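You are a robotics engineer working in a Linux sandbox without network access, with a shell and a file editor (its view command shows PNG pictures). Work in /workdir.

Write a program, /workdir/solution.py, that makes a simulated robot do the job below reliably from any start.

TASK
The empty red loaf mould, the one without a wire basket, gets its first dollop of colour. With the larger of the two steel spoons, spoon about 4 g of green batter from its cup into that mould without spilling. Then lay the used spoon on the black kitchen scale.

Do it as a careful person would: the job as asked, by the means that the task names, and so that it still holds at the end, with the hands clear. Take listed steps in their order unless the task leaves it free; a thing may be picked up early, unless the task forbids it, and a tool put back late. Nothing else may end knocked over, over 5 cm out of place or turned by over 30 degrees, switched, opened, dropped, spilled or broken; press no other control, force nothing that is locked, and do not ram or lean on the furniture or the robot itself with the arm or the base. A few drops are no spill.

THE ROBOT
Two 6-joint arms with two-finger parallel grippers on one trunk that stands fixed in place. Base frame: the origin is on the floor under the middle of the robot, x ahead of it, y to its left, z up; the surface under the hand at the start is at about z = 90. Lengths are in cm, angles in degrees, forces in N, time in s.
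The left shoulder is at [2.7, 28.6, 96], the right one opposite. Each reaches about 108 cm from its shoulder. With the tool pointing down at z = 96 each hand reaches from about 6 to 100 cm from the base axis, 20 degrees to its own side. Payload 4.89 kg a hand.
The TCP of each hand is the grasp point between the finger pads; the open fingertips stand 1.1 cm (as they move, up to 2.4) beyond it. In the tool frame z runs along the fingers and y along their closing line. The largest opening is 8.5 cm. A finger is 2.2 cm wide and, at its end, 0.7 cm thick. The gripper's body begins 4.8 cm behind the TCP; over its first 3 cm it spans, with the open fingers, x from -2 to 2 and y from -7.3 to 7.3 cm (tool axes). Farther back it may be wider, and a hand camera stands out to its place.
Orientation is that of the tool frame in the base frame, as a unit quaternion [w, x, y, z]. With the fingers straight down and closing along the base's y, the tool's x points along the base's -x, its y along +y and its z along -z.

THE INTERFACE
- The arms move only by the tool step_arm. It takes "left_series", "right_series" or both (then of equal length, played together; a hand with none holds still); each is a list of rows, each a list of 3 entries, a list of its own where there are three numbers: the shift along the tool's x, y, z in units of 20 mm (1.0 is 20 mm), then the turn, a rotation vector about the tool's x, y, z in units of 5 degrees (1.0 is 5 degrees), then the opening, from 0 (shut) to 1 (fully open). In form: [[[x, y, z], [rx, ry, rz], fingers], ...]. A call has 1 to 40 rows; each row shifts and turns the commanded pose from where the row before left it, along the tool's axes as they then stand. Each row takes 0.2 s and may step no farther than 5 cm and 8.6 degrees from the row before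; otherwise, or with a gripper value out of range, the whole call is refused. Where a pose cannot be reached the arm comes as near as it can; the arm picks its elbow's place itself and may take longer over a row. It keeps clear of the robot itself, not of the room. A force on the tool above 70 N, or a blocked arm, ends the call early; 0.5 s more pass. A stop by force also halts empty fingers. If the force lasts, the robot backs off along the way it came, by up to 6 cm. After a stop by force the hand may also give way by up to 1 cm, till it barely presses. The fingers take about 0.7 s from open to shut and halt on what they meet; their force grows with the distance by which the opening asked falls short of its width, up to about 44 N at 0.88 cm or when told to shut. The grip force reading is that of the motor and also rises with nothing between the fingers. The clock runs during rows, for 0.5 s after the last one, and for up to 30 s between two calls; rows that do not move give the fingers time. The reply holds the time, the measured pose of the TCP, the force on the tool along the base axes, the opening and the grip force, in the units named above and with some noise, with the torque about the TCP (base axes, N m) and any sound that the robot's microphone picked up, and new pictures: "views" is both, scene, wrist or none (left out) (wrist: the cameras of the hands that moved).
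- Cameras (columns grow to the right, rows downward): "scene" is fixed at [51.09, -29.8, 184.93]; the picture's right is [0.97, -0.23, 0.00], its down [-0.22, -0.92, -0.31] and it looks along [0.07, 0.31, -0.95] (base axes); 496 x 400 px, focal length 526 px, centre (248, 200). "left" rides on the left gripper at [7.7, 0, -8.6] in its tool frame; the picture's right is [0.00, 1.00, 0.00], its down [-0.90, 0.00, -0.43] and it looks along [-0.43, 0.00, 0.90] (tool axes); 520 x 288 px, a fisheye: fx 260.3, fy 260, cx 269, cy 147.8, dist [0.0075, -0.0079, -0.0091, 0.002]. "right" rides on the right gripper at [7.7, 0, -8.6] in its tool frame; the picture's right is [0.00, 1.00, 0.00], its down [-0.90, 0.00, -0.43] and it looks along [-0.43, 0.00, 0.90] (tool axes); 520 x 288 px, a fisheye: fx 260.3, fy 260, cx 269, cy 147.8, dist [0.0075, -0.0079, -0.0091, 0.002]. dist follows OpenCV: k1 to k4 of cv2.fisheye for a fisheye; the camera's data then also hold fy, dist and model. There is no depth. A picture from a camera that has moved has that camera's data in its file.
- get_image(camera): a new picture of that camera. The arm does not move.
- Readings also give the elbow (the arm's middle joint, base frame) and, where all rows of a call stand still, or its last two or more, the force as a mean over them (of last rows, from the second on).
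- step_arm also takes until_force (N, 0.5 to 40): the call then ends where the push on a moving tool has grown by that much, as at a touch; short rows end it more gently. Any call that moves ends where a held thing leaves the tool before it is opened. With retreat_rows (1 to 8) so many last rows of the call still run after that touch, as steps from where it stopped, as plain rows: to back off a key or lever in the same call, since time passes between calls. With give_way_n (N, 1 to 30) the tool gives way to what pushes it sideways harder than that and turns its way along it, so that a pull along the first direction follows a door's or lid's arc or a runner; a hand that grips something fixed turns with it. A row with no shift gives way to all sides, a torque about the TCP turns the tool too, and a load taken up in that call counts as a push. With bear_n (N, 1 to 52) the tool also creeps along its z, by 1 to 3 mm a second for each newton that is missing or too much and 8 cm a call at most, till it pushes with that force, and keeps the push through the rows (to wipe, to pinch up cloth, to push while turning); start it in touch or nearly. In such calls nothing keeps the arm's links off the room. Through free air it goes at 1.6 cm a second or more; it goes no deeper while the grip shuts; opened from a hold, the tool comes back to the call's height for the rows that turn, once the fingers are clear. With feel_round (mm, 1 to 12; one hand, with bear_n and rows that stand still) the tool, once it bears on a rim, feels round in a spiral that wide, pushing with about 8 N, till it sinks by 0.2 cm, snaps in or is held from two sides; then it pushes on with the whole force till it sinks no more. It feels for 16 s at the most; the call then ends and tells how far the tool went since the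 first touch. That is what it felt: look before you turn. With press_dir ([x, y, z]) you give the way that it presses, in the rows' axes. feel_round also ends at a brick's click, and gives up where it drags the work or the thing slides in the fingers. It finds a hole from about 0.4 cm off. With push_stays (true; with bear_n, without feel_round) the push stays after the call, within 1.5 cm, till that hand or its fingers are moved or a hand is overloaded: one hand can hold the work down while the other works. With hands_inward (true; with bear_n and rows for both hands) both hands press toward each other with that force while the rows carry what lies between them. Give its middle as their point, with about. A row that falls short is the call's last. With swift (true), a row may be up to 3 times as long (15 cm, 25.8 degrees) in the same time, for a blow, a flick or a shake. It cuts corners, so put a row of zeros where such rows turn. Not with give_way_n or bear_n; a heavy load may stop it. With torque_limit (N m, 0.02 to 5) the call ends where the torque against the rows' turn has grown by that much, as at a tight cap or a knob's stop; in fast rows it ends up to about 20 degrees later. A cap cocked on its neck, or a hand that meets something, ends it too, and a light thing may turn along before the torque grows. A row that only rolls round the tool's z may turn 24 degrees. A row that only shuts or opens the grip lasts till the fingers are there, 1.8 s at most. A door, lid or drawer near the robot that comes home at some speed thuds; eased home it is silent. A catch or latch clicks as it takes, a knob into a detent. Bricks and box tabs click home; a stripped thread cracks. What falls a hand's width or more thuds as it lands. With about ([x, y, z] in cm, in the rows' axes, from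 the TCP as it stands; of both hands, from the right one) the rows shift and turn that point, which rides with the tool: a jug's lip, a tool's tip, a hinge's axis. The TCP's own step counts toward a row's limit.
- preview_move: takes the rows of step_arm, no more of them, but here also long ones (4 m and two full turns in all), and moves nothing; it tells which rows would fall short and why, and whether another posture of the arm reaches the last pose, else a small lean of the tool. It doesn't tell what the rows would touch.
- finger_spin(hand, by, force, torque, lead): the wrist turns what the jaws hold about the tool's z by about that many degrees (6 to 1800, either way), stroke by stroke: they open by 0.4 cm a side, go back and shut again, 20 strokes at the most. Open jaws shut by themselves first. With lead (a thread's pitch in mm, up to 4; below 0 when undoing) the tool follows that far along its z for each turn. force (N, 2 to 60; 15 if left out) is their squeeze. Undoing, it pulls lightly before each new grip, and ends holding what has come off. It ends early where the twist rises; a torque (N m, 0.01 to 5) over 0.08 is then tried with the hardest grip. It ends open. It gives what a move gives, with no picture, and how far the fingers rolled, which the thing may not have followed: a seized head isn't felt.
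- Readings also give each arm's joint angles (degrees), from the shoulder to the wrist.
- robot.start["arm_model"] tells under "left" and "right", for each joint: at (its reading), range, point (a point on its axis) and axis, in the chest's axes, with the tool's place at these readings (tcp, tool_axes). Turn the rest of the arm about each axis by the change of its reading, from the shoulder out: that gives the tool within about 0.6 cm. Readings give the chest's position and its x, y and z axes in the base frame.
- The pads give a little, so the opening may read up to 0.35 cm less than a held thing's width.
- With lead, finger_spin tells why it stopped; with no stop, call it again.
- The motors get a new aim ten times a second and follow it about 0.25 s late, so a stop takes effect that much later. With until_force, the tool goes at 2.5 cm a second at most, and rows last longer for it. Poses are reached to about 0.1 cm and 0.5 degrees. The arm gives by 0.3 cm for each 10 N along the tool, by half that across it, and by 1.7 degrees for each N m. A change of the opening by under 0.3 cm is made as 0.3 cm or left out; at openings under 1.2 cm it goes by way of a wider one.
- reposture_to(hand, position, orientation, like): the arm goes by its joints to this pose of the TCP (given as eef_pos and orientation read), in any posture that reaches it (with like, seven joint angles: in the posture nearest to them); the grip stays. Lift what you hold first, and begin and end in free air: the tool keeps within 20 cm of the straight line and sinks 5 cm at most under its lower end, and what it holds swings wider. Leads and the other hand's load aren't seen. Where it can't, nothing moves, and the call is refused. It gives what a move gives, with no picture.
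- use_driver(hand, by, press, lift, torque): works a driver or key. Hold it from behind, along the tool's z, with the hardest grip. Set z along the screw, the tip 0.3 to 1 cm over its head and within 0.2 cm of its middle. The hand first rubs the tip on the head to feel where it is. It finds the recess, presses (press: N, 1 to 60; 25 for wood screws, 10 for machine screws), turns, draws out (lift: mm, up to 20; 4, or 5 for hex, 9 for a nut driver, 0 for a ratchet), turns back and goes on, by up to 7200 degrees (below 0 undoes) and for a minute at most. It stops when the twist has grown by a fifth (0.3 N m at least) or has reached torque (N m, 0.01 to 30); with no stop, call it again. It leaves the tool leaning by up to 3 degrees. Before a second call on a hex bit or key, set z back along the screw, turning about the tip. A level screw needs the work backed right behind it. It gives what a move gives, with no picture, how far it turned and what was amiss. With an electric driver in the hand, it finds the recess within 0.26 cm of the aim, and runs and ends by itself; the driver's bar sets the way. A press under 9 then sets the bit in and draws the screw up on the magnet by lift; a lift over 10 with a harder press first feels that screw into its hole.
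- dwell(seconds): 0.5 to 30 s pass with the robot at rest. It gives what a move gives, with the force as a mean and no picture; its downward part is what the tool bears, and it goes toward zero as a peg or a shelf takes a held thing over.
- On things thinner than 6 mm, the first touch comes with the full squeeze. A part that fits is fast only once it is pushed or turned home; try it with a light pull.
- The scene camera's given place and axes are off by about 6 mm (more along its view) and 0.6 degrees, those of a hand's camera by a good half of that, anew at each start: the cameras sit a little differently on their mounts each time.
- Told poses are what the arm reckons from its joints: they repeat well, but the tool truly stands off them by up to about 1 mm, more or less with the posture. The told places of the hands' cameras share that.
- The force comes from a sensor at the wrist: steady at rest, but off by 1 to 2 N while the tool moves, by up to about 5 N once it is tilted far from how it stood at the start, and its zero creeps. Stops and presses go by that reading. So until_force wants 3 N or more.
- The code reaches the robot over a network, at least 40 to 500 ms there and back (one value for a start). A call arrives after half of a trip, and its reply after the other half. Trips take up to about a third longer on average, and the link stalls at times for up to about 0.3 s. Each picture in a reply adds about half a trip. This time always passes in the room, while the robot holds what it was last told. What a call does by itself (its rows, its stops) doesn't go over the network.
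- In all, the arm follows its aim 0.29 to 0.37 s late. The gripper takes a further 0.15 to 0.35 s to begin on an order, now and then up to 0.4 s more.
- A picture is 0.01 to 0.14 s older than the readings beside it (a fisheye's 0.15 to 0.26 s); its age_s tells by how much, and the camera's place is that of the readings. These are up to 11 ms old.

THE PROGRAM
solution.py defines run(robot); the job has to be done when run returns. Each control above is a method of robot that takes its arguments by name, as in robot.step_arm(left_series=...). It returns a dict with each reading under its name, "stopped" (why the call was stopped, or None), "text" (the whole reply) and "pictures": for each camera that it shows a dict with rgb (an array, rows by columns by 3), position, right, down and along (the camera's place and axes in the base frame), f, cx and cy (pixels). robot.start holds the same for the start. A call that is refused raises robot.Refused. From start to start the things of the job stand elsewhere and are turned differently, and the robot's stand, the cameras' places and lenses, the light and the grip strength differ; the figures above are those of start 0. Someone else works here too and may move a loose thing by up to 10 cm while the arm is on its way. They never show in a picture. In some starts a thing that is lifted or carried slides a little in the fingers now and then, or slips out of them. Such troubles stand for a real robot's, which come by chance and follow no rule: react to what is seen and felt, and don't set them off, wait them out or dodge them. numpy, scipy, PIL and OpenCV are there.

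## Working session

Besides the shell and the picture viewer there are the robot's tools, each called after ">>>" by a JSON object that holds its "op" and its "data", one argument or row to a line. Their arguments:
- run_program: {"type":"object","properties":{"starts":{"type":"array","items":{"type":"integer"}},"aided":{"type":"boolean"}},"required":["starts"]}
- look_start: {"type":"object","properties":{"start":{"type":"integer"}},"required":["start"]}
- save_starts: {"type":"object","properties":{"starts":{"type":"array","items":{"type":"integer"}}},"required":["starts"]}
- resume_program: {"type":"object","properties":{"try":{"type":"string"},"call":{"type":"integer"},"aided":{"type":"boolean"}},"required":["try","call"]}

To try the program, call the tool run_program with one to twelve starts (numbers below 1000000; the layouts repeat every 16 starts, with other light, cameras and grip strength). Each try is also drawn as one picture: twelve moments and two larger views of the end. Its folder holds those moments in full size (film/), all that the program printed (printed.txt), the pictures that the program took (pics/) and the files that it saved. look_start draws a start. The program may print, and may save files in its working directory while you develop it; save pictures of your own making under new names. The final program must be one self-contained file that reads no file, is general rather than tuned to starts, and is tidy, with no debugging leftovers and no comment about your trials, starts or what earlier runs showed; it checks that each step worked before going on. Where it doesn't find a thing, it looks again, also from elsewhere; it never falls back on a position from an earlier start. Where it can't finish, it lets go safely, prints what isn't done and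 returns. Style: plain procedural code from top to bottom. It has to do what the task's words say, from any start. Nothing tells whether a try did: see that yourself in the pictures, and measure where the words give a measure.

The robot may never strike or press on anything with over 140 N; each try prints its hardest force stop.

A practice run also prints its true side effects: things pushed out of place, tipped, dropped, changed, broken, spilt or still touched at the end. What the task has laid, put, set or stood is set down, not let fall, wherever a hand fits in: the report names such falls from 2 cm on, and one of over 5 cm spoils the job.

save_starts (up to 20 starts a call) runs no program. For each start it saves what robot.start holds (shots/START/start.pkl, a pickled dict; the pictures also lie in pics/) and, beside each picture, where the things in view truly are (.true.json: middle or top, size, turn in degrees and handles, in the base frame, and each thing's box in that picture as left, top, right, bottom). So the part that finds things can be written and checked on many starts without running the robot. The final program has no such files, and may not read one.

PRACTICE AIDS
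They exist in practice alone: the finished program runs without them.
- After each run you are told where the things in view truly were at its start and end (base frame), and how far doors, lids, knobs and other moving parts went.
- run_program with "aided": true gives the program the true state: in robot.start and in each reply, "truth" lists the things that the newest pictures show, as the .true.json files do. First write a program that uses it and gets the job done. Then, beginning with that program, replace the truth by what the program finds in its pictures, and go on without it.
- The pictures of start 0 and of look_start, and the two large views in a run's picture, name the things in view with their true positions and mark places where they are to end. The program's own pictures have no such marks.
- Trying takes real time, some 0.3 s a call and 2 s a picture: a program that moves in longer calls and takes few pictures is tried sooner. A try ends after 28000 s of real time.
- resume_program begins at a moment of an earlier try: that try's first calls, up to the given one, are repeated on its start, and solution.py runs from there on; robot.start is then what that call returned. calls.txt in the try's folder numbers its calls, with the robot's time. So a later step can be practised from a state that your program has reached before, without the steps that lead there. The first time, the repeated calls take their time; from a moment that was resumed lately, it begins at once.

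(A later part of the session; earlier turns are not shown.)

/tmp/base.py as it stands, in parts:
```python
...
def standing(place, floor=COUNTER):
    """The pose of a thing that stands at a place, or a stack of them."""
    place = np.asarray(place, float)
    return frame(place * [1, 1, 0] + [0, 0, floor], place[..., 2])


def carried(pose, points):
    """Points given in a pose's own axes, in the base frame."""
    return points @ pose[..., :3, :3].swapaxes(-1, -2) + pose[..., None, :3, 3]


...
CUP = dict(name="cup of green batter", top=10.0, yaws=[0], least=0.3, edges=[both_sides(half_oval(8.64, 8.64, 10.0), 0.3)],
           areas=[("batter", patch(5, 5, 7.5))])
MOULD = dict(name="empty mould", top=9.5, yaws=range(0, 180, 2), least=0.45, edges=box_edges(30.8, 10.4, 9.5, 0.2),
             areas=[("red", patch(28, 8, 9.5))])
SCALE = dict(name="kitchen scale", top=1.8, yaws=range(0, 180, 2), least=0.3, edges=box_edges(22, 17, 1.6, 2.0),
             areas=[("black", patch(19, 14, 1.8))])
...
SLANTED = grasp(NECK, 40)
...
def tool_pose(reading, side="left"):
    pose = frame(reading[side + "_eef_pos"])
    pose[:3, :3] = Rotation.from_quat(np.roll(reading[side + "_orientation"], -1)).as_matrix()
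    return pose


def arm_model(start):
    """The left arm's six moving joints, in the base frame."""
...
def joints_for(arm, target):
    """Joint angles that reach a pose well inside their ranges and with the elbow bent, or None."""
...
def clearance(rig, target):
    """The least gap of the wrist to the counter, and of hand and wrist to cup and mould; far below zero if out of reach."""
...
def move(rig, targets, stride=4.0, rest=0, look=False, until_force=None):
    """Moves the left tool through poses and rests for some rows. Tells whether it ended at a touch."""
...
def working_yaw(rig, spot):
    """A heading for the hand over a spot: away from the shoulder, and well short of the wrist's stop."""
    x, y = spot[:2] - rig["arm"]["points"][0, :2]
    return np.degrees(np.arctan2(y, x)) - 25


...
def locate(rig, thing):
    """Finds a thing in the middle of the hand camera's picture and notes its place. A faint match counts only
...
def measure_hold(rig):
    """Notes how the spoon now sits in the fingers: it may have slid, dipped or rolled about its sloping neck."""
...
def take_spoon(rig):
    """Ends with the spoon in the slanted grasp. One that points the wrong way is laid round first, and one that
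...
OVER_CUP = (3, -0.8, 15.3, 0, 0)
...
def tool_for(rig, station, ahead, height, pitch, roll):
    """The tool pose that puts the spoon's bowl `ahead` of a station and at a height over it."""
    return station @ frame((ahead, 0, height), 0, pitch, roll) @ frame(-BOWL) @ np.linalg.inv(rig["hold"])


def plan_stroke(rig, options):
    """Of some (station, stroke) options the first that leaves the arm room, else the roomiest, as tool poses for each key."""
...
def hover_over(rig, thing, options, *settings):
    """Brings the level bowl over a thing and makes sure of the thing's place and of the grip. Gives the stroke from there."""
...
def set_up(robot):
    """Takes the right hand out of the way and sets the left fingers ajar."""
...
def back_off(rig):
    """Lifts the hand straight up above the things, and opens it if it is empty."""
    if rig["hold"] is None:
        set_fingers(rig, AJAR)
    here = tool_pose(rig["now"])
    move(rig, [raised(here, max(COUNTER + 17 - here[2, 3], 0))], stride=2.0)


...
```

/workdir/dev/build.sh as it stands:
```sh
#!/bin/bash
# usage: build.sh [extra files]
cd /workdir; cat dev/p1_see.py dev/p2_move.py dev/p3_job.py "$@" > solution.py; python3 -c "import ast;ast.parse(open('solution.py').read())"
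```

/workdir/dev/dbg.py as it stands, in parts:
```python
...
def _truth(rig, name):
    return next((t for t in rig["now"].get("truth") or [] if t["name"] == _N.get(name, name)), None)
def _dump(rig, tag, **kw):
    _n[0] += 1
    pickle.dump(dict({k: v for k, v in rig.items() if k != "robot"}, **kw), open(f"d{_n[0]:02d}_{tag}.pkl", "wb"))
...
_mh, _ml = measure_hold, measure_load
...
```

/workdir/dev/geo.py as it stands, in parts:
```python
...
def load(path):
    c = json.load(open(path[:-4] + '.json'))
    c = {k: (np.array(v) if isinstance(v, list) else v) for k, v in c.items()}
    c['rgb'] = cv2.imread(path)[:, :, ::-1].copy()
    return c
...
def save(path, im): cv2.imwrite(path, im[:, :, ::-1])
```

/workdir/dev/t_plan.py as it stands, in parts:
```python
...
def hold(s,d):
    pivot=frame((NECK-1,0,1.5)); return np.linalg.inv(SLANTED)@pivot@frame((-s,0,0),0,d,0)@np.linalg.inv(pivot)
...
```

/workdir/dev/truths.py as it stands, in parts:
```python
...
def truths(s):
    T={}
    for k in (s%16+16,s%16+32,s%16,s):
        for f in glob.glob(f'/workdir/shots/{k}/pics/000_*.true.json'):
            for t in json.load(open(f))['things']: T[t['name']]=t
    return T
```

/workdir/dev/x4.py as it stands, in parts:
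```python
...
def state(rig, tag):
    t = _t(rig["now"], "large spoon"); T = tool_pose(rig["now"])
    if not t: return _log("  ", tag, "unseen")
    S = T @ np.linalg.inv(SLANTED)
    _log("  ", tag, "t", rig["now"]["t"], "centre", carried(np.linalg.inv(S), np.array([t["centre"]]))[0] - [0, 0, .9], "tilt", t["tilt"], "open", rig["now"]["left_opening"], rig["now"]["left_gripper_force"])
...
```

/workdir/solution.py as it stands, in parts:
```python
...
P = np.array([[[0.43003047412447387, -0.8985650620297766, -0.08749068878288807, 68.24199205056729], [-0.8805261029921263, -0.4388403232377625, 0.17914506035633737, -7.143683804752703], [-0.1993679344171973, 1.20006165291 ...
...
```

```bash
cd /workdir; cat > /tmp/a.py <<'E'
import pickle,glob
exec(open('/tmp/base.py').read()); np.set_printoptions(precision=2,suppress=True,linewidth=200)
def show(tag,now,truth):
    t=next((t for t in truth if t['name']=='spoon'),None)
    if not t: return
    N=tool_pose(now)@np.linalg.inv(SLANTED); y,p,r=Rotation.from_matrix(N[:3,:3]).as_euler('ZYX',degrees=True)
    c=carried(np.linalg.inv(N),np.array([t['centre'],t['handles'][0]]))
    print(tag,'nominal ypr %.1f %.1f %.1f'%(y,p,r),'true yaw',t['yaw'],'tilt',t['tilt'],'ext %.1f'%np.diff(t['foot_top_z'])[0],'centre',c[0],'handle',c[1],now['left_opening'])
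s,r=pickle.load(open('runs/025_start23/state.pkl','rb')); show('entry',s,r['truth'])
for st in (23,15,28,12):
  for f in sorted(glob.glob(f'runs/024_start{st}/d*hold.pkl')):
    r=pickle.load(open(f,'rb')); show(f[9:-9],r['now'],r['now'].get('truth') or [])
E
python3 /tmp/a.py
```

```text
entry nominal ypr -63.7 51.1 0.4 true yaw -64.0 tilt 55 ext 16.7 centre [ 0.15 -0.07  0.62] handle [-2.52  0.01  0.81] 0.64
start23/d11 nominal ypr -30.7 -0.0 -0.0 true yaw -31.0 tilt 2 ext 1.9 centre [ 0.18 -0.    0.86] handle [-2.52  0.02  0.86] 0.64
start23/d12 nominal ypr -64.3 0.1 0.2 true yaw -64.0 tilt 5 ext 3.3 centre [ 0.09 -0.02  0.6 ] handle [-2.46 -0.01  0.8 ] 0.64
start23/d14 nominal ypr -64.3 0.4 -0.2 true yaw -64.0 tilt 5 ext 3.3 centre [ 0.1  -0.05  0.67] handle [-2.54 -0.    0.76] 0.64
start23/d16 nominal ypr -63.8 -0.2 0.1 true yaw -64.0 tilt 4 ext 3.2 centre [ 0.08 -0.04  0.62] handle [-2.47 -0.01  0.83] 0.64
start23/d18 nominal ypr -63.8 -0.1 -0.3 true yaw -64.0 tilt 3 ext 2.9 centre [0.06 0.01 0.61] handle [-2.53 -0.06  0.71] 0.64
start23/d20 nominal ypr -49.9 -9.7 -3.1 true yaw -50.0 tilt 7 ext 4.1 centre [ 0.14 -0.01  0.56] handle [-2.5  -0.03  0.71] 0.64
start23/d22 nominal ypr -50.0 -9.5 -3.7 true yaw -51.0 tilt 3 ext 2.2 centre [-0.01 -0.    0.37] handle [-2.68  0.01  0.82] 0.59
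start23/d25 nominal ypr -70.0 -9.8 -3.7 true yaw -71.0 tilt 3 ext 2.1 centre [-0.06  0.03  0.44] handle [-2.6  -0.01  0.78] 0.59
start15/d11 nominal ypr -45.7 -0.4 -0.1 true yaw -47.0 tilt 9 ext 2.4 centre [-0.11 -0.13  0.82] handle [-2.72 -0.09  0.84] 0.63
start15/d12 nominal ypr -63.1 0.2 0.3 true yaw -64.0 tilt 8 ext 2.4 centre [-0.08 -0.16  0.84] handle [-2.72 -0.06  0.83] 0.63
start15/d14 nominal ypr -62.7 0.1 0.1 true yaw -64.0 tilt 8 ext 2.5 centre [-0.08 -0.15  0.77] handle [-2.71 -0.02  0.77] 0.63
start15/d16 nominal ypr -54.8 -0.1 -0.1 true yaw -56.0 tilt 8 ext 2.4 centre [-0.1  -0.11  0.85] handle [-2.68 -0.13  0.75] 0.63
start15/d18 nominal ypr -54.0 0.1 -0.2 true yaw -55.0 tilt 9 ext 2.5 centre [-0.09 -0.12  0.76] handle [-2.67 -0.1   0.76] 0.63
start15/d21 nominal ypr -50.1 -0.2 -0.1 true yaw -51.0 tilt 8 ext 2.4 centre [-0.05 -0.06  0.8 ] handle [-2.68 -0.08  0.81] 0.63
start28/d11 nominal ypr -31.4 -0.0 0.2 true yaw -32.0 tilt 7 ext 2.3 centre [-0.02  0.06  0.92] handle [-2.66 -0.03  0.82] 0.64
start28/d12 nominal ypr -53.2 0.2 -0.2 true yaw -54.0 tilt 7 ext 2.3 centre [ 0.02 -0.02  0.94] handle [-2.7   0.02  0.84] 0.64
start28/d14 nominal ypr -53.5 0.2 -0.2 true yaw -54.0 tilt 7 ext 2.4 centre [-0.03 -0.02  0.91] handle [-2.61  0.02  0.9 ] 0.64
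start28/d16 nominal ypr -53.5 0.1 0.3 true yaw -54.0 tilt 6 ext 2.3 centre [ 0.04 -0.04  0.93] handle [-2.68 -0.02  0.82] 0.64
start28/d18 nominal ypr -53.3 -0.2 -0.1 true yaw -54.0 tilt 6 ext 2.2 centre [ 0.02 -0.04  0.94] handle [-2.64  0.07  0.85] 0.64
start28/d20 nominal ypr -53.4 0.4 0.1 true yaw -54.0 tilt 6 ext 2.3 centre [ 0.   -0.06  0.96] handle [-2.66  0.05  0.85] 0.64
start28/d22 nominal ypr -53.4 0.1 0.1 true yaw -54.0 tilt 6 ext 2.3 centre [0.04 0.05 0.84] handle [-2.6   0.02  0.84] 0.64
start28/d24 nominal ypr -53.0 -0.1 -0.1 true yaw -54.0 tilt 6 ext 2.3 centre [-0.03  0.04  0.88] handle [-2.67  0.02  0.78] 0.64
start28/d26 nominal ypr -52.3 0.1 0.2 true yaw -53.0 tilt 6 ext 2.3 centre [-0.01 -0.03  0.85] handle [-2.65 -0.01  0.85] 0.64
start28/d29 nominal ypr -50.4 0.0 -0.4 true yaw -51.0 tilt 6 ext 2.4 centre [0.05 0.01 0.85] handle [-2.57 -0.02  0.84] 0.64
start12/d11 nominal ypr -44.5 -0.4 -0.0 true yaw -44.0 tilt 6 ext 2.4 centre [-0.26  0.09  0.97] handle [-2.88  0.05  0.89] 0.68
start12/d12 nominal ypr -54.0 0.3 -0.1 true yaw -54.0 tilt 5 ext 2.2 centre [-0.23  0.01  0.98] handle [-2.81  0.03  0.97] 0.68
start12/d14 nominal ypr -53.4 -0.1 0.2 true yaw -53.0 tilt 6 ext 2.2 centre [-0.28  0.09  0.95] handle [-2.92  0.06  0.95] 0.68
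start12/d16 nominal ypr -53.2 0.1 -0.2 true yaw -53.0 tilt 3 ext 2.2 centre [-0.25  0.08  1.  ] handle [-2.89  0.06  1.  ] 0.64
start12/d18 nominal ypr -53.0 0.1 0.3 true yaw -53.0 tilt 3 ext 2.9 centre [0.09 0.01 0.85] handle [-2.55 -0.    0.95] 0.64
start12/d21 nominal ypr -50.1 -0.0 -0.0 true yaw -50.0 tilt 3 ext 2.8 centre [0.04 0.04 0.9 ] handle [-2.58  0.02  1.  ] 0.64
```

```bash
cd /workdir; grep -n "^def K" -A28 runs/022_start3/solution.py | cut -c1-260; for s in 0 13 25 3; do cat runs/022_start$s/printed.txt; echo; done; grep -E "^[0-9]+ [0-9] " runs/022_start*/log.txt | awk -F'[][]' '{split($2,f,","); if (f[3]>2.5 || f[3]<-3.5) print}' | cut -c1-250
```

```text
918:def K(*keys): return [(n,a,h,p,0) for n,a,h,p in keys]
919-IN=K((7,-0.2,11.5,45),(3,0.3,8.4,53),(2,0.3,8.4,53))
920-EXP=[
921- [IN+K((2,0.9,7.5,52),(3,1.0,6.6,50)), K((1,0.8,7.8,48),(1,0.1,8.8,42),(3,-0.5,11.2,21))],
922- [IN+K((2,0.9,7.5,49),(2,1.05,6.8,44),(2,1.05,6.8,44),(1,1.05,7.6,41),(1,0.9,8.4,38),(1,0.3,9.2,32),(1,-0.3,9.9,25),(1,-0.5,11,18))],
923- [IN+K((2,0.2,7.5,58),(2,0.2,6.5,58),(2,0.2,6.5,58),(1,0.1,7.6,53),(1,0.0,8.6,46),(4,-0.5,11.2,18))],
924-]
925-def scoop(rig):
926-    hover_over(rig, CUP, ways_to_dip, 7)
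927-    cup = rig["places"][CUP["name"]]
928-    st = standing([*cup[:2], working_yaw(rig, cup) - 10])
929-    c0 = np.array(_truth(rig, "cup of green batter")["centre"][:2]) if rig["now"].get("truth") else cup[:2]
930-    for i in range(12):
931-        parts = EXP[i % 3]; last = OVER_CUP; st[:2, 3] = c0
932-        print("V%d" % (i % 3 + 1), end=" ")
933-        for j, keys in enumerate(parts):
934-            ks = np.array([last, *keys] + [OVER_CUP] * (j == len(parts) - 1)); last = ks[-1]
935-            steps = [np.linspace(a[1:], key[1:], int(key[0]) + 1)[1:] for a, key in zip(ks, ks[1:])]
936-            move(rig, [tool_for(rig, st, *v) for v in np.vstack([ks[0, 1:], *steps] if j == 0 else steps)], look=True)
937-            c = _truth(rig, "cup of green batter")
938-            if c:
939-                print("%.1f" % ((np.array(c["centre"][:2]) - c0) @ st[:2, 0]), end=" "); c0 = np.array(c["centre"][:2])
940-            if j == 0 and len(parts) > 1: _dump(rig, "in")
941-        _dump(rig, "load"); print("g%.1f" % _ml(rig), end="; ")
942-        t = _truth(rig, "spoon")
943-        if t and t["tilt"] > 5: measure_hold(rig); print("tilt", t["tilt"], end=" ")
944-def pour(rig):
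945-    rig["tipped"] = rig["served"] = True
946-    raise SystemExit
V1 0.0 0.1 g4.3; tilt 6 V2 0.1 g5.8; tilt 6 V3 0.0 g3.9; V1 0.0 0.1 g3.8; V2 0.0 g4.1; V3 0.1 g2.5; V1 0.0 0.0 g3.5; V2 0.1 g5.6; V3 0.0 g3.8; V1 0.0 0.1 g4.0; V2 0.0 g5.0; V3 0.0 g4.0; 
V1 2.1 -1.3 g0.8; V2 0.0 g4.1; V3 0.0 g3.9; V1 0.0 0.0 g3.8; V2 0.0 g3.1; V3 0.0 g1.9; V1 0.1 0.0 g3.7; V2 0.0 g4.6; V3 0.0 g3.6; V1 0.0 0.0 g3.1; V2 -0.1 g3.5; V3 0.0 g4.2; 
V1 0.0 0.0 g3.1; V2 0.0 g3.7; V3 3.9 g0.9; V1 0.0 0.0 g3.7; V2 0.0 g4.3; V3 0.0 g3.7; V1 0.0 0.0 g4.0; V2 0.0 g4.8; V3 0.0 g4.3; V1 0.1 0.0 g4.4; V2 0.0 g5.1; V3 0.0 g4.6; 
the spoon is no longer where it was seen
V1 0.7 -0.1 g1.9; V2 0.0 g3.7; V3 0.0 g3.6; V1 0.0 0.0 g3.8; V2 0.1 g4.1; V3 0.0 g3.0; V1 0.0 0.0 g3.4; V2 0.0 g4.2; V3 0.0 g3.9; V1 0.0 0.0 g3.5; V2 0.0 g3.4; V3 0.0 g3.8; 
```

```bash
cd /workdir; cat > /tmp/a.py <<'E'
import pickle,glob
exec(open('/tmp/base.py').read()); np.set_printoptions(precision=2,suppress=True,linewidth=220)
for st in ('022_start13','022_start3','022_start0','023_start19'):
  for f in sorted(glob.glob(f'runs/{st}/d*_in.pkl'))[:6]:
    r=pickle.load(open(f,'rb')); T={t['name']:t for t in r['now']['truth']}; c=T.get('cup of green batter'); s=T.get('spoon')
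    if not c: continue
    tool=tool_pose(r['now']); N=tool@np.linalg.inv(SLANTED); y,p,ro=Rotation.from_matrix(N[:3,:3]).as_euler('ZYX',degrees=True)
    S=standing([*c['centre'][:2],y]); rel=lambda P:carried(np.linalg.inv(S),P)
    print(f[5:-7],'cup',c['centre'],'tilt',c['tilt'],c['foot_top_z'],'F',r['now']['left_contact_force'],r['now']['left_ft_torque'],'pitch %.0f'%p,s['tilt'],'corner',rel(carried(tool,np.array([[-1.1,0,2.4]])))[0],'tip',rel(carried(N,np.array([[9.42,0,1.6]])))[0])
E
python3 /tmp/a.py
```

```text
022_start13/d09 cup [67.4, 10.4, 94.9] tilt 0 [89.9, 100.0] F [1.1, 0.8, 11.1] [-0.02, 0.08, 0.03] pitch 50 50 corner [-5.5  -0.28 10.16] tip [ 0.82 -0.29  4.8 ]
022_start13/d13 cup [66.6, 11.4, 95.0] tilt 0 [90.0, 100.0] F [0.5, 0.0, 0.6] [-0.02, 0.05, 0.02] pitch 50 50 corner [-3.37 -0.02  9.68] tip [ 2.98 -0.01  4.35]
022_start13/d17 cup [66.7, 11.3, 95.0] tilt 0 [90.0, 100.0] F [0.9, -0.4, 0.4] [0.03, 0.11, 0.03] pitch 50 50 corner [-3.49 -0.    9.7 ] tip [ 2.81 -0.    4.33]
022_start13/d21 cup [66.7, 11.3, 95.0] tilt 0 [90.0, 100.0] F [-0.6, -0.1, 0.9] [-0.04, -0.12, 0.01] pitch 50 50 corner [-3.42 -0.12  9.74] tip [ 2.92 -0.11  4.41]
022_start3/d12 cup [72.4, 9.4, 95.0] tilt 0 [89.9, 100.0] F [-0.6, 0.3, 5.6] [0.05, -0.05, -0.01] pitch 50 51 corner [-4.11 -0.09  9.92] tip [ 2.17 -0.09  4.52]
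022_start3/d16 cup [72.3, 9.5, 95.0] tilt 0 [90.0, 100.0] F [-0.1, 0.1, -0.6] [-0.01, -0.05, -0.02] pitch 50 50 corner [-3.38 -0.11  9.63] tip [ 2.94 -0.1   4.27]
022_start3/d20 cup [72.4, 9.4, 95.0] tilt 0 [90.0, 100.0] F [0.0, 0.1, -0.6] [-0.02, -0.03, 0.0] pitch 50 50 corner [-3.38 -0.1   9.68] tip [ 2.95 -0.1   4.33]
022_start3/d24 cup [72.4, 9.4, 95.0] tilt 0 [90.0, 100.0] F [-0.3, 0.6, -0.8] [-0.09, -0.06, -0.01] pitch 50 50 corner [-3.37 -0.02  9.71] tip [ 2.96 -0.02  4.37]
022_start0/d11 cup [60.5, -10.1, 95.0] tilt 0 [90.0, 100.0] F [-0.2, -0.9, -0.4] [0.09, -0.04, 0.03] pitch 50 50 corner [-3.45  0.12  9.75] tip [2.87 0.1  4.4 ]
022_start0/d17 cup [60.6, -10.3, 95.0] tilt 0 [90.0, 100.0] F [-1.0, -0.5, 0.4] [-0.01, -0.18, 0.0] pitch 50 50 corner [-3.41 -0.12  9.79] tip [ 2.94 -0.13  4.46]
022_start0/d21 cup [60.6, -10.5, 95.0] tilt 0 [90.0, 100.0] F [-0.3, -0.5, 0.0] [0.03, -0.05, -0.01] pitch 50 50 corner [-3.31 -0.    9.74] tip [ 2.99 -0.    4.37]
022_start0/d25 cup [60.7, -10.6, 95.0] tilt 0 [90.0, 100.0] F [-0.8, -0.7, 0.5] [0.05, -0.12, 0.01] pitch 50 50 corner [-3.47 -0.04  9.7 ] tip [ 2.83 -0.04  4.33]
023_start19/d11 cup [72.0, 10.0, 95.0] tilt 0 [90.0, 100.0] F [0.1, -0.7, 0.0] [0.08, 0.02, 0.01] pitch 51 52 corner [-4.2  -0.01 12.43] tip [2.02 0.   6.97]
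023_start19/d12 cup [72.0, 10.0, 95.0] tilt 0 [90.0, 100.0] F [-0.1, -0.5, 0.2] [0.05, 0.0, 0.0] pitch 53 54 corner [-3.93 -0.01 11.7 ] tip [ 2.1  -0.01  6.02]
023_start19/d15 cup [72.0, 10.0, 95.0] tilt 0 [90.0, 100.0] F [0.0, -0.4, 0.5] [0.04, 0.0, 0.01] pitch 51 52 corner [-4.22 -0.07 12.47] tip [ 2.02 -0.06  7.02]
023_start19/d16 cup [72.0, 10.0, 95.0] tilt 0 [90.0, 100.0] F [-0.2, -0.6, 0.5] [0.07, -0.03, 0.0] pitch 53 54 corner [-3.92  0.06 11.68] tip [2.09 0.05 5.97]
023_start19/d19 cup [72.0, 10.0, 95.0] tilt 0 [90.0, 100.0] F [-0.2, -0.5, -0.1] [0.08, -0.01, -0.01] pitch 51 52 corner [-4.18  0.03 12.44] tip [2.05 0.03 6.98]
023_start19/d20 cup [72.0, 10.0, 95.0] tilt 0 [90.0, 100.0] F [0.2, -0.7, -0.4] [0.1, 0.04, 0.0] pitch 50 51 corner [-3.38 -0.01  9.72] tip [ 2.95 -0.01  4.37]
```

```bash
cd /workdir; python3 - <<'E'
import pickle
for f in ('024_start23/d18_hold','022_start13/d09_in'):
    r=pickle.load(open(f'runs/{f}.pkl','rb'))['now']; print(r['text'][:900]); print([k for k in r]); print()
E
python3 - <<'E'
from PIL import Image
import pickle
ims=[]
for f in ('024_start23/d17_near_batter','024_start23/d18_hold','022_start13/d09_in','022_start13/d13_in'):
    ims.append(Image.fromarray(pickle.load(open(f'/workdir/runs/{f}.pkl','rb'))['now']['pictures']['left']['rgb']).crop((130,40,410,288)).resize((560,496)))
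o=Image.new('RGB',(1120,992))
for i,m in enumerate(ims): o.paste(m,(i%2*560,i//2*496))
o.save('/workdir/v/a.png')
E
```

```text
t: 166.9
left_eef_pos: [66.32, -3.14, 106.44]
left_orientation: [0.183, 0.798, -0.496, 0.29]
left_contact_force: [0.4, 0.9, 0.6]
left_mean force: [0.0, 0.85, 0.97]
left_ft_torque: [0.05, 0.07, -0.06]
left_opening: 0.64
left_gripper_force: 29.4
left_joint angles: [17.7, 21.8, 0.0, 91.6, 143.6, 62.2, 141.6]
left_elbow: [20.8, 36.5, 135.5]
right_eef_pos: [36.07, -58.0, 119.94]
right_orientation: [0.001, 0.0, 1.0, 0.0]
right_contact_force: [0.0, 0.4, -0.2]
right_mean force: [0.02, 0.39, -0.12]
right_ft_torque: [-0.08, 0.04, -0.02]
right_opening: 8.51
right_gripper_force: 0.1
right_joint angles: [-51.2, -23.3, 0.0, 99.9, 76.6, 89.9, -51.3]
right_elbow: [-3.99, -28.38, 135.0]
left joints allow a turn about the tool's z of: [310.0, -30.0]
chest position: [-0.02, 0.0, 95.98]
chest axes: [[1.0, 0.0, 0.0], [0.0, 1.0, 0.0], [0.0, 0.0, 1.0]]
['stopped', 'text', 't', 'left_eef_pos', 'left_orientation', 'left_contact_force', 'left_mean force', 'left_ft_torque', 'left_opening', 'left_gripper_force', 'left_joint angles', 'left_elbow', 'right_eef_pos', 'right_orientation', 'right_contact_force', 'right_mean force', 'right_ft_torque', 'right_opening', 'right_gripper_force', 'right_joint angles', 'right_elbow', "left joints allow a turn about the tool's z of", 'chest position', 'chest axes', 'truth', 'pictures']

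t: 51.1
left_eef_pos: [65.22, 13.76, 102.33]
left_orientation: [-0.047, 0.856, -0.51, -0.074]
left_contact_force: [1.1, 0.8, 11.1]
left_mean force: [0.71, 0.66, 10.43]
left_ft_torque: [-0.02, 0.08, 0.03]
left_opening: 0.68
left_gripper_force: 42.5
left_joint angles: [16.4, 26.8, 0.0, 72.9, 92.7, 97.3, 135.2]
left_elbow: [24.21, 35.89, 133.9]
right_eef_pos: [35.94, -57.99, 119.94]
right_orientation: [-0.001, 0.0, 1.0, 0.0]
right_contact_force: [0.1, -0.1, 0.0]
right_mean force: [0.08, 0.03, 0.07]
right_ft_torque: [0.0, 0.02, 0.01]
right_opening: 8.52
right_gripper_force: 0.0
right_joint angles: [-51.3, -23.4, 0.0, 99.9, 76.5, 90.0, -51.3]
right_elbow: [-4.0, -28.39, 134.98]
left joints allow a turn about the tool's z of: [310.0, -40.0]
chest position: [-0.03, -0.01, 95.98]
chest axes: [[1.0, 0.0, 0.0002], [0.0, 1.0, 0.0], [-0.0002, 0.0, 1.0]]
['stopped', 'text', 't', 'left_eef_pos', 'left_orientation', 'left_contact_force', 'left_mean force', 'left_ft_torque', 'left_opening', 'left_gripper_force', 'left_joint angles', 'left_elbow', 'right_eef_pos', 'right_orientation', 'right_contact_force', 'right_mean force', 'right_ft_torque', 'right_opening', 'right_gripper_force', 'right_joint angles', 'right_elbow', "left joints allow a turn about the tool's z of", 'chest position', 'chest axes', 'truth', 'pictures']
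```

View /workdir/v/a.png

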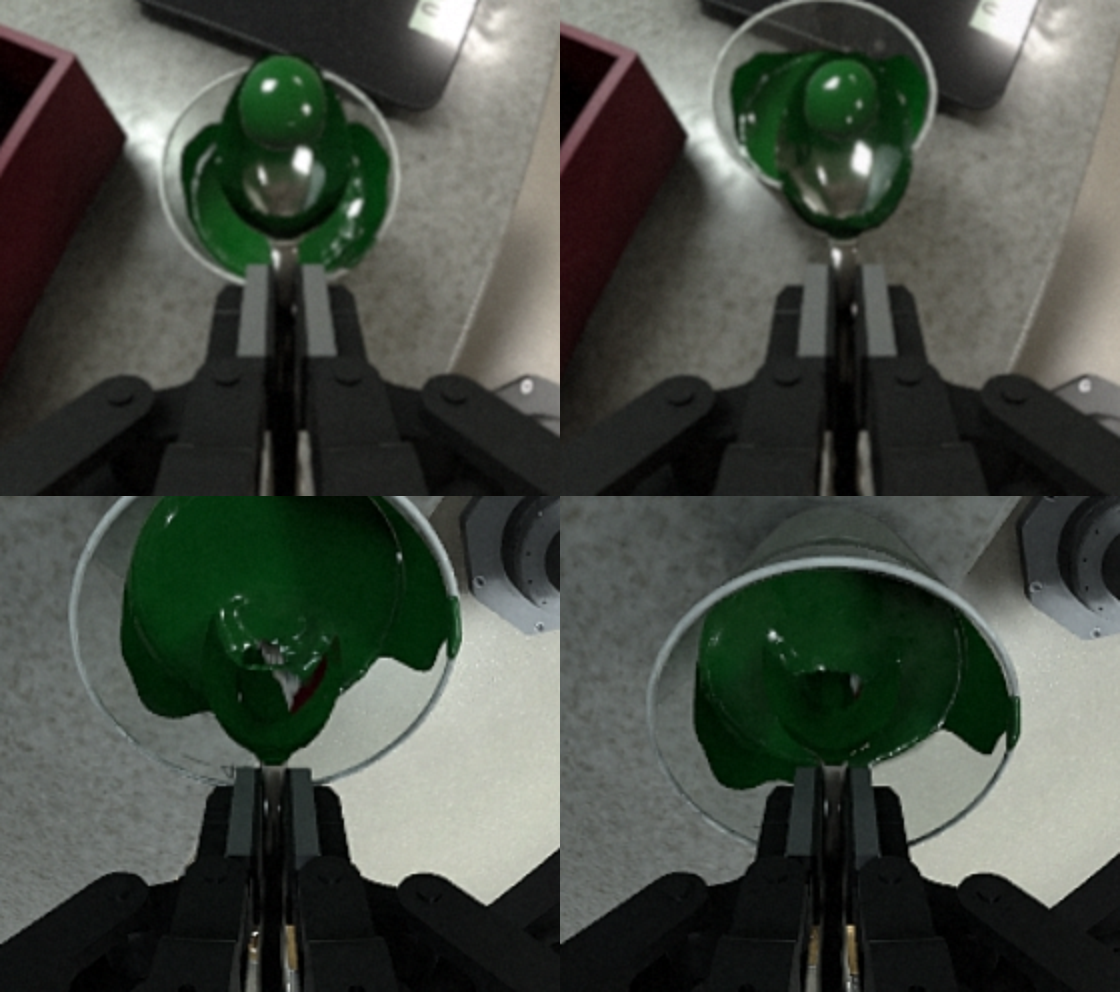

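```bash
cd /workdir; cat > dev/x8.py <<'E'


def run(robot):
    print(robot.start["t"], robot.start["left_eef_pos"])
E
dev/build.sh dev/x8.py
```

```text
(no output)
```

>>> {"op": "resume_program", "data": {
  "try": "024_start23",
  "call": 48,
  "aided": true
}}

```text
start 23: the program ran to its end; ended at 167 s after 0 calls; force stops 0; side effects: spilled 3 ml or g; dessert spoon is still touched; something was spilt; picture: runs/027_start23/film.png
truly, at the start (base frame, cm): spoon middle [90.7, 48.2, 90.9], turned 31.0 degrees; cup of green batter middle [69.3, -9.2, 95.0], turned 135.0 degrees; empty loaf mould middle [85.0, 5.0, 94.7], turned -90.0 degrees; kitchen scale pan top [76.8, -27.0, 91.8], turned -90.0 degrees; kitchen scale tare button middle [66.4, -32.5, 91.9], slid to -0.0 (shut 0.0, open 0.2); kitchen scale middle [75.0, -27.0, 90.9], turned -90.0 degrees
truly, at the end (base frame, cm): spoon middle [66.1, -2.7, 104.3], turned -64.0 degrees; cup of green batter middle [71.5, -11.9, 95.0], turned 132.0 degrees; empty loaf mould middle [85.0, 5.0, 94.7], turned -90.0 degrees; kitchen scale pan top [76.8, -27.0, 91.8], turned -90.0 degrees; kitchen scale middle [75.0, -27.0, 90.9], turned -90.0 degrees; kitchen scale tare button middle [66.4, -32.5, 91.9], slid to -0.0 (shut 0.0, open 0.2); wire basket middle [106.4, 5.2, 95.7], turned -79.0 degrees; rainbow soap loaf middle [106.5, 5.0, 95.2]; loaf mould middle [106.5, 5.0, 95.3], turned -79.0 degrees; pink spatula spoon middle [91.2, 30.8, 90.4], turned -47.0 degrees
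truly, parts that move: kitchen scale tare button slides from 0 (shut) to 2 (open) mm: -0 at the start, -0 to -0 on the way, -0 at the end
166.9 [66.33, -3.12, 106.42]
```

```bash
cd /workdir; for r in 018_start0 019_start0 020_start3; do echo == $r; grep -nE "^(OVER_CUP|INTO_CUP|OUT_OF_CUP|DIP|EXP|IN|OUT)\b" -A0 runs/$r/solution.py | cut -c1-330;  grep -nE "^EXP" -A5 runs/$r/solution.py | cut -c1-260; done; python3 - <<'E'
import pickle,glob,numpy as np
for st in sorted(glob.glob('runs/021_*')+glob.glob('runs/018_*')):
    last=None; out=[]
    for f in sorted(glob.glob(st+'/d*.pkl')):
        r=pickle.load(open(f,'rb')); c=next((t for t in r['now'].get('truth') or [] if t['name']=='cup of green batter'),None)
        if c is None: continue
        p=np.array(c['centre'][:2]); 
        if 'near_batter' in f: out.append('|')
        if last is not None and np.linalg.norm(p-last)>0.25: out.append('%s %.1f@%.0f'%(f.split('/')[-1][:-4],np.linalg.norm(p-last),np.degrees(np.arctan2(*(p-last)[::-1]))))
        last=p
    print(st,*out, open(st+'/printed.txt').read()[:110].replace('\n',' '))
E
```

```text
== 018_start0
656:OVER_CUP = (5, -1.0, 13.5, 0, 0)
== 019_start0
657:OVER_CUP = (5, -1.0, 13.5, 0, 0)
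658:DIP = [(6, -0.3, 12.0, 40, 0), (3, 0.4, 8.6, 53, 0), (2, 1.0, 6.8, 55, 0), (2, 1.1, 5.3, 51, 0), (2, 1.1, 5.3, 50, 0),
== 020_start3
657:OVER_CUP = (5, -1.0, 13.5, 0, 0)
658:DIP = [(6, -0.3, 12.0, 40, 0), (3, 0.4, 8.6, 53, 0), (2, 1.0, 6.8, 55, 0), (2, 1.1, 5.3, 51, 0), (2, 1.1, 5.3, 50, 0),
--
914:EXP=[
914:EXP=[
915- K((2,1.0,6.8,52),(2,1.0,5.6,47),(2,1.0,5.6,47),(1,1.0,6.6,42),(1,1.0,7.6,38))+TAIL,   # A
916- K((2,1.0,6.8,52),(2,1.0,5.6,47),(2,1.0,5.6,47),(1,1.0,6.8,47),(1,1.0,8.0,47))+TAIL,   # const 47
917- K((2,1.0,6.8,53),(2,1.0,5.6,53),(2,1.0,5.6,53),(1,1.0,6.2,46),(1,1.0,7.4,39))+TAIL,   # steep then quick
918- K((2,1.0,7.2,48),(2,1.0,6.6,42),(3,1.0,6.6,42),(1,1.0,7.6,38))+TAIL,                  # shallow
919- K((2,1.0,7.6,46),(2,1.0,7.2,39),(3,1.0,7.2,39),(1,1.0,7.8,37))+TAIL,                  # very shallow
runs/018_start0 | | | | | tilt 22 load 0.00; tilt 30 load 0.00; tilt 36 load 1.21; tilt 41 load 0.00; tilt 38 load 0.00; The batter is i
runs/018_start13 | | | | | tilt 22 load 0.00; tilt 30 load 0.00; tilt 36 load 0.00; tilt 41 load 2.29; tilt 25 load 0.00; The batter is i
runs/018_start19 | | | | | tilt 22 load 0.00; tilt 30 load 0.00; tilt 36 load 0.00; tilt 41 load 2.04; tilt 38 load 0.00; The batter is i
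runs/018_start25 | | | | | tilt 22 load 0.91; tilt 30 load 0.00; tilt 36 load 0.00; tilt 41 load 1.71; tilt 38 load 0.00; The batter is i
runs/018_start3 | | | | | Setback: the spoon is no longer where it was seen tilt 22 load 0.98; tilt 30 load 0.00; tilt 36 load 0.00; til
runs/018_start47 | | | | | Setback: the spoon is no longer where it was seen tilt 22 load 0.00; tilt 30 load 0.00; tilt 36 load 0.00; til
runs/018_start7 | | Setback: the spoon is no longer where it was seen tilt 22 load 1.95; tilt 30 load 0.00; Giving up: the arm has
runs/018_start9 | | | | | tilt 22 load 0.00; tilt 30 load 0.00; tilt 36 load 0.00; tilt 41 load 0.89; tilt 25 load 0.00; The batter is i
runs/021_start0 | | | d23_hold 0.6@-45 | | d35_hold 1.6@-63 h 6.7: 3.20>3.21>0.0; 3.16>3.19>0.0; 2.99>2.97>0.0; 2.72>2.69>0.0; 0.73>0.66>0.0; Giving up: x Not done: spoon
runs/021_start13 | d09_hold 1.6@-45 d13_hold 33.5@170 | d15_find_batter 0.9@96 d16_find_batter 1.1@95 d17_find_batter 0.5@101 d18_find_batter 0.3@90 d19_find_batter 0.8@90 d20_find_batter 0.4@104 d22_find_batter 0.4@90 d23_hold 0.3@90 d25_find_spoon 1.1@-95 h 6.7: 1.23>1.21>0.0; Giving up: the cup of green batter was not found Not done: spooning the batter into the 
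runs/021_start19 | | | | d35_hold 1.5@-48 | | Setback: the spoon is no longer where it was seen h 6.4: 3.58>3.65>0.0; 3.85>3.94>0.0; 3.46>3.47>0.0; 1.42>1.3
runs/021_start2 | | | d25_hold 0.6@-51 | | d37_hold 1.1@-56 Setback: the spoon has slipped out of the fingers h 7.0: 2.49>2.46>0.0; 2.54>2.23>0.0; 3.17>3.15>0.0; 3.67>3.5
runs/021_start25 | | | | | d33_hold 2.2@-72 h 6.7: 2.61>2.63>0.0; 1.86>1.69>0.0; 2.04>2.08>0.0; 1.80>1.60>0.0; 0.36>0.46>0.0; Giving up: x Not done: spoon
runs/021_start3 | | d18_hold 1.6@-55 | | | | Setback: the spoon is no longer where it was seen h 6.7: 2.69>2.72>0.0; 1.26>1.10>0.0; 1.84>1.85>0.0; 2.34>2.4
```

```bash
cd /workdir; cat > dev/x9.py <<'E'


def K(*keys): return [(n, a, h, p, 0) for n, a, h, p in keys]
EMPTY = K((9, 0, 13.5, 62), (10, 0, 13.5, 62))
EXP = dict(
    A=[K((7, -0.2, 11.5, 45), (3, 0.3, 8.4, 53), (5, 0.3, 8.4, 53), (2, 0.9, 7.5, 52), (3, 1, 6.7, 50), (3, 1, 6.7, 50), (1, 0.8, 7.8, 48), (1, 0.1, 8.8, 42), (3, -0.5, 11.2, 21))],
    B=[K((8, 0, 13.5, 58), (4, 0.7, 9.3, 60), (4, 0.7, 9.3, 60), (3, 1.15, 6.4, 58), (3, 1.15, 6.4, 58), (1, 0.9, 7.6, 53), (1, 0.3, 8.7, 46), (4, -0.5, 11.2, 18))])
def scoop(rig):
    for i in range(12):
        v = "BAB"[i % 3]
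        def options(rig, keys):
            cup = rig["places"][CUP["name"]]
            for turn in (0, -15, 12, -30, -45, -60):
                yield standing([*cup[:2], working_yaw(rig, cup) + turn]), [OVER_CUP, *keys, OVER_CUP]
        if i: move(rig, sum(plan_stroke(rig, options(rig, EMPTY)), []))
        legs = hover_over(rig, CUP, options, EXP[v][0])
        c0 = np.array(_truth(rig, "cup of green batter")["centre"][:2])
        move(rig, sum(legs, []), look=True)
        d = np.linalg.norm(np.array(_truth(rig, "cup of green batter")["centre"][:2]) - c0)
        measure_hold(rig); _dump(rig, "load"); print(v + "%.1f" % _ml(rig) + ("!%.1f" % d if d > 0.25 else ""), end=" ")
def run(robot):
    rig = set_up(robot)
    for attempt in range(5):
        try:
            if attempt: back_off(rig)
            for thing in (SCALE, MOULD, CUP):
                if thing["name"] not in rig["places"]: locate(rig, thing)
            if rig["hold"] is None: take_spoon(rig)
            scoop(rig); return
        except Setback as s: print(s)
E
dev/build.sh dev/dbg.py dev/x9.py; cat > /tmp/a.py <<'E'
exec(open('/tmp/base.py').read()); np.set_printoptions(precision=2,suppress=True,linewidth=220)
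import pickle,sys; sys.path.insert(0,'dev'); from truths import truths
exec(open('dev/x9.py').read())
for s in range(16):
    d=pickle.load(open(f'shots/{s}/start.pkl','rb')); T=truths(s); P=lambda n:np.array([*T[n]['centre'][:2],T[n]['yaw']],float)
    rig=dict(arm=arm_model(d),hold=np.linalg.inv(SLANTED),places={CUP['name']:P('cup of green batter'),MOULD['name']:P('empty loaf mould')}); cup=rig['places'][CUP['name']]
    print(s,cup[:2],[[round(float(min(clearance(rig,tool_for(rig,standing([*cup[:2],working_yaw(rig,cup)+t]),*k[1:])) for k in [OVER_CUP,*EXP[v][0]])),1) for t in (0,-15,12,-30)] for v in 'AB'])
E
python3 /tmp/a.py
```

```text
0 [ 60.5 -10.1] [[0.9, 0.9, 0.9, 0.9], [1.4, 1.4, 1.4, 1.4]]
1 [70.3 10.9] [[0.9, 0.9, 0.9, 0.9], [1.4, 1.4, 1.4, 1.4]]
2 [65.8  7.6] [[0.9, 0.9, 0.9, 0.9], [1.4, 1.4, 1.4, 1.4]]
3 [72. 10.] [[0.9, 0.9, 0.9, 0.9], [1.4, 1.4, 1.4, 1.4]]
4 [69.4  7.3] [[0.9, 0.9, 0.9, 0.9], [1.4, 1.4, 1.4, 1.4]]
5 [63.3 18. ] [[0.9, 0.9, 0.9, 0.9], [1.4, 1.4, 1.4, 1.4]]
6 [66.8 12.3] [[0.9, 0.9, 0.9, 0.9], [1.4, 1.4, 1.4, 1.4]]
7 [69.3 -9.2] [[0.9, 0.9, 0.9, 0.9], [-100.0, -100.0, -100.0, -100.0]]
8 [65.6  8. ] [[0.9, 0.9, 0.9, 0.9], [1.4, 1.4, 1.4, 1.4]]
9 [60.9 -0.4] [[0.9, 0.9, 0.9, 0.9], [1.4, 1.4, 1.4, 1.4]]
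10 [56.  5.] [[0.9, 0.9, 0.9, 0.9], [1.4, 1.4, 1.4, 1.4]]
11 [69.6 15.5] [[0.9, 0.9, 0.9, 0.9], [1.4, 1.4, 1.4, 1.4]]
12 [61.  12.2] [[0.9, 0.9, 0.9, 0.9], [1.4, 1.4, 1.4, 1.4]]
13 [66.1 12.1] [[0.9, 0.9, 0.9, 0.9], [1.4, 1.4, 1.4, 1.4]]
14 [61.7 -7. ] [[0.9, 0.9, 0.9, 0.9], [1.4, 1.4, 1.4, 1.4]]
15 [65.3 -4.5] [[0.9, 0.9, 0.9, 0.9], [1.4, 1.4, 1.4, 1.4]]
```

```bash
cd /workdir; cat >> /tmp/a.py <<'E'
print()
for s in (7,0,3):
    d=pickle.load(open(f'shots/{s}/start.pkl','rb')); T=truths(s)
    rig=dict(arm=arm_model(d),hold=np.linalg.inv(SLANTED),places={CUP['name']:P('cup of green batter')}); cup=rig['places'][CUP['name']]
    print(s,rig['arm']['points'][0],rig['arm']['range'].T)
    for k in [(0,0,13.5,45,0),(0,0,13.5,50,0),(0,0,13.5,55,0),(0,0,13.5,58,0),(0,.7,9.3,56,0),(0,.7,9.3,60,0),(0,1.15,6.4,58,0)]:
        print(k,[ (lambda j: None if j is None else round(float(j[2])))(joints_for(rig['arm'],tool_for(rig,standing([*cup[:2],working_yaw(rig,cup)+t]),*k[1:]))) for t in (25,12,0,-15,-30,-45,-60,-75)])
E
python3 /tmp/a.py | tail -28
```

```text
7 [ 6.   42.   95.98] [[-170.  -95.    2.  -66. -170. -175.]
 [ 170.  112.  164.  273.  170.  175.]]
(0, 0, 13.5, 45, 0) [None, 32, 32, 31, 31, 30, 29, 28]
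(0, 0, 13.5, 50, 0) [None, None, 15, 18, 21, 25, 28, 31]
(0, 0, 13.5, 55, 0) [None, None, None, None, None, 18, 27, 33]
(0, 0, 13.5, 58, 0) [None, None, None, None, None, None, 26, 35]
(0, 0.7, 9.3, 56, 0) [None, None, None, None, 18, 28, 36, 42]
(0, 0.7, 9.3, 60, 0) [None, None, None, None, None, 23, 35, 43]
(0, 1.15, 6.4, 58, 0) [None, None, None, None, 21, 31, 40, 47]
0 [ 6.   42.01 96.  ] [[-170.  -95.    2.  -66. -170. -175.]
 [ 170.  112.  164.  273.  170.  175.]]
(0, 0, 13.5, 45, 0) [53, 53, 53, 52, 52, 52, 51, 50]
(0, 0, 13.5, 50, 0) [None, 44, 44, 45, 47, 49, 51, 52]
(0, 0, 13.5, 55, 0) [None, 32, 34, 37, 41, 46, 50, 54]
(0, 0, 13.5, 58, 0) [None, 23, 27, 32, 38, 44, 50, 55]
(0, 0.7, 9.3, 56, 0) [None, 36, 38, 42, 46, 51, 56, 60]
(0, 0.7, 9.3, 60, 0) [None, 25, 29, 35, 42, 49, 55, 61]
(0, 1.15, 6.4, 58, 0) [None, 35, 38, 42, 47, 53, 59, 64]
3 [ 6.   41.99 96.  ] [[-170.  -95.    2.  -66. -170. -175.]
 [ 170.  112.  164.  273.  170.  175.]]
(0, 0, 13.5, 45, 0) [58, 58, 58, 58, 58, 57, 57, 56]
(0, 0, 13.5, 50, 0) [49, 50, 50, 52, 53, 54, 56, 58]
(0, 0, 13.5, 55, 0) [None, 40, 42, 45, 48, 52, 56, 59]
(0, 0, 13.5, 58, 0) [None, 34, 36, 40, 45, 50, 55, 60]
(0, 0.7, 9.3, 56, 0) [None, 44, 45, 49, 52, 57, 61, 65]
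(0, 0.7, 9.3, 60, 0) [None, 35, 38, 43, 48, 55, 61, 66]
(0, 1.15, 6.4, 58, 0) [None, 43, 45, 49, 54, 59, 64, 69]
```

```bash
cd /workdir; python3 - <<'E'
s=open('dev/x9.py').read()
s=s.replace("EMPTY = K((9, 0, 13.5, 62), (10, 0, 13.5, 62))","EMPTY = K((8, 0, 13.5, 56), (10, 0, 13.5, 56))")
s=s.replace("K((8, 0, 13.5, 58), (4, 0.7, 9.3, 60), (4, 0.7, 9.3, 60), (3, 1.15, 6.4, 58), (3, 1.15, 6.4, 58), (1, 0.9, 7.6, 53), (1, 0.3, 8.7, 46), (4, -0.5, 11.2, 18))",
 "K((7, -0.3, 13.5, 48), (4, 0.6, 9.3, 56), (4, 0.6, 9.3, 56), (3, 1.15, 6.4, 56), (3, 1.15, 6.4, 56), (1, 0.95, 7.7, 52), (1, 0.3, 8.8, 45), (4, -0.5, 11.4, 17))")
s=s.replace("for turn in (0, -15, 12, -30, -45, -60):","for turn in (0, -15, 12, -30, -45, -60) if v == 'A' else (-45, -30, -60, -15, 0):")
open('dev/x9.py','w').write(s)
E
dev/build.sh dev/dbg.py dev/x9.py
```

```text
(no output)
```

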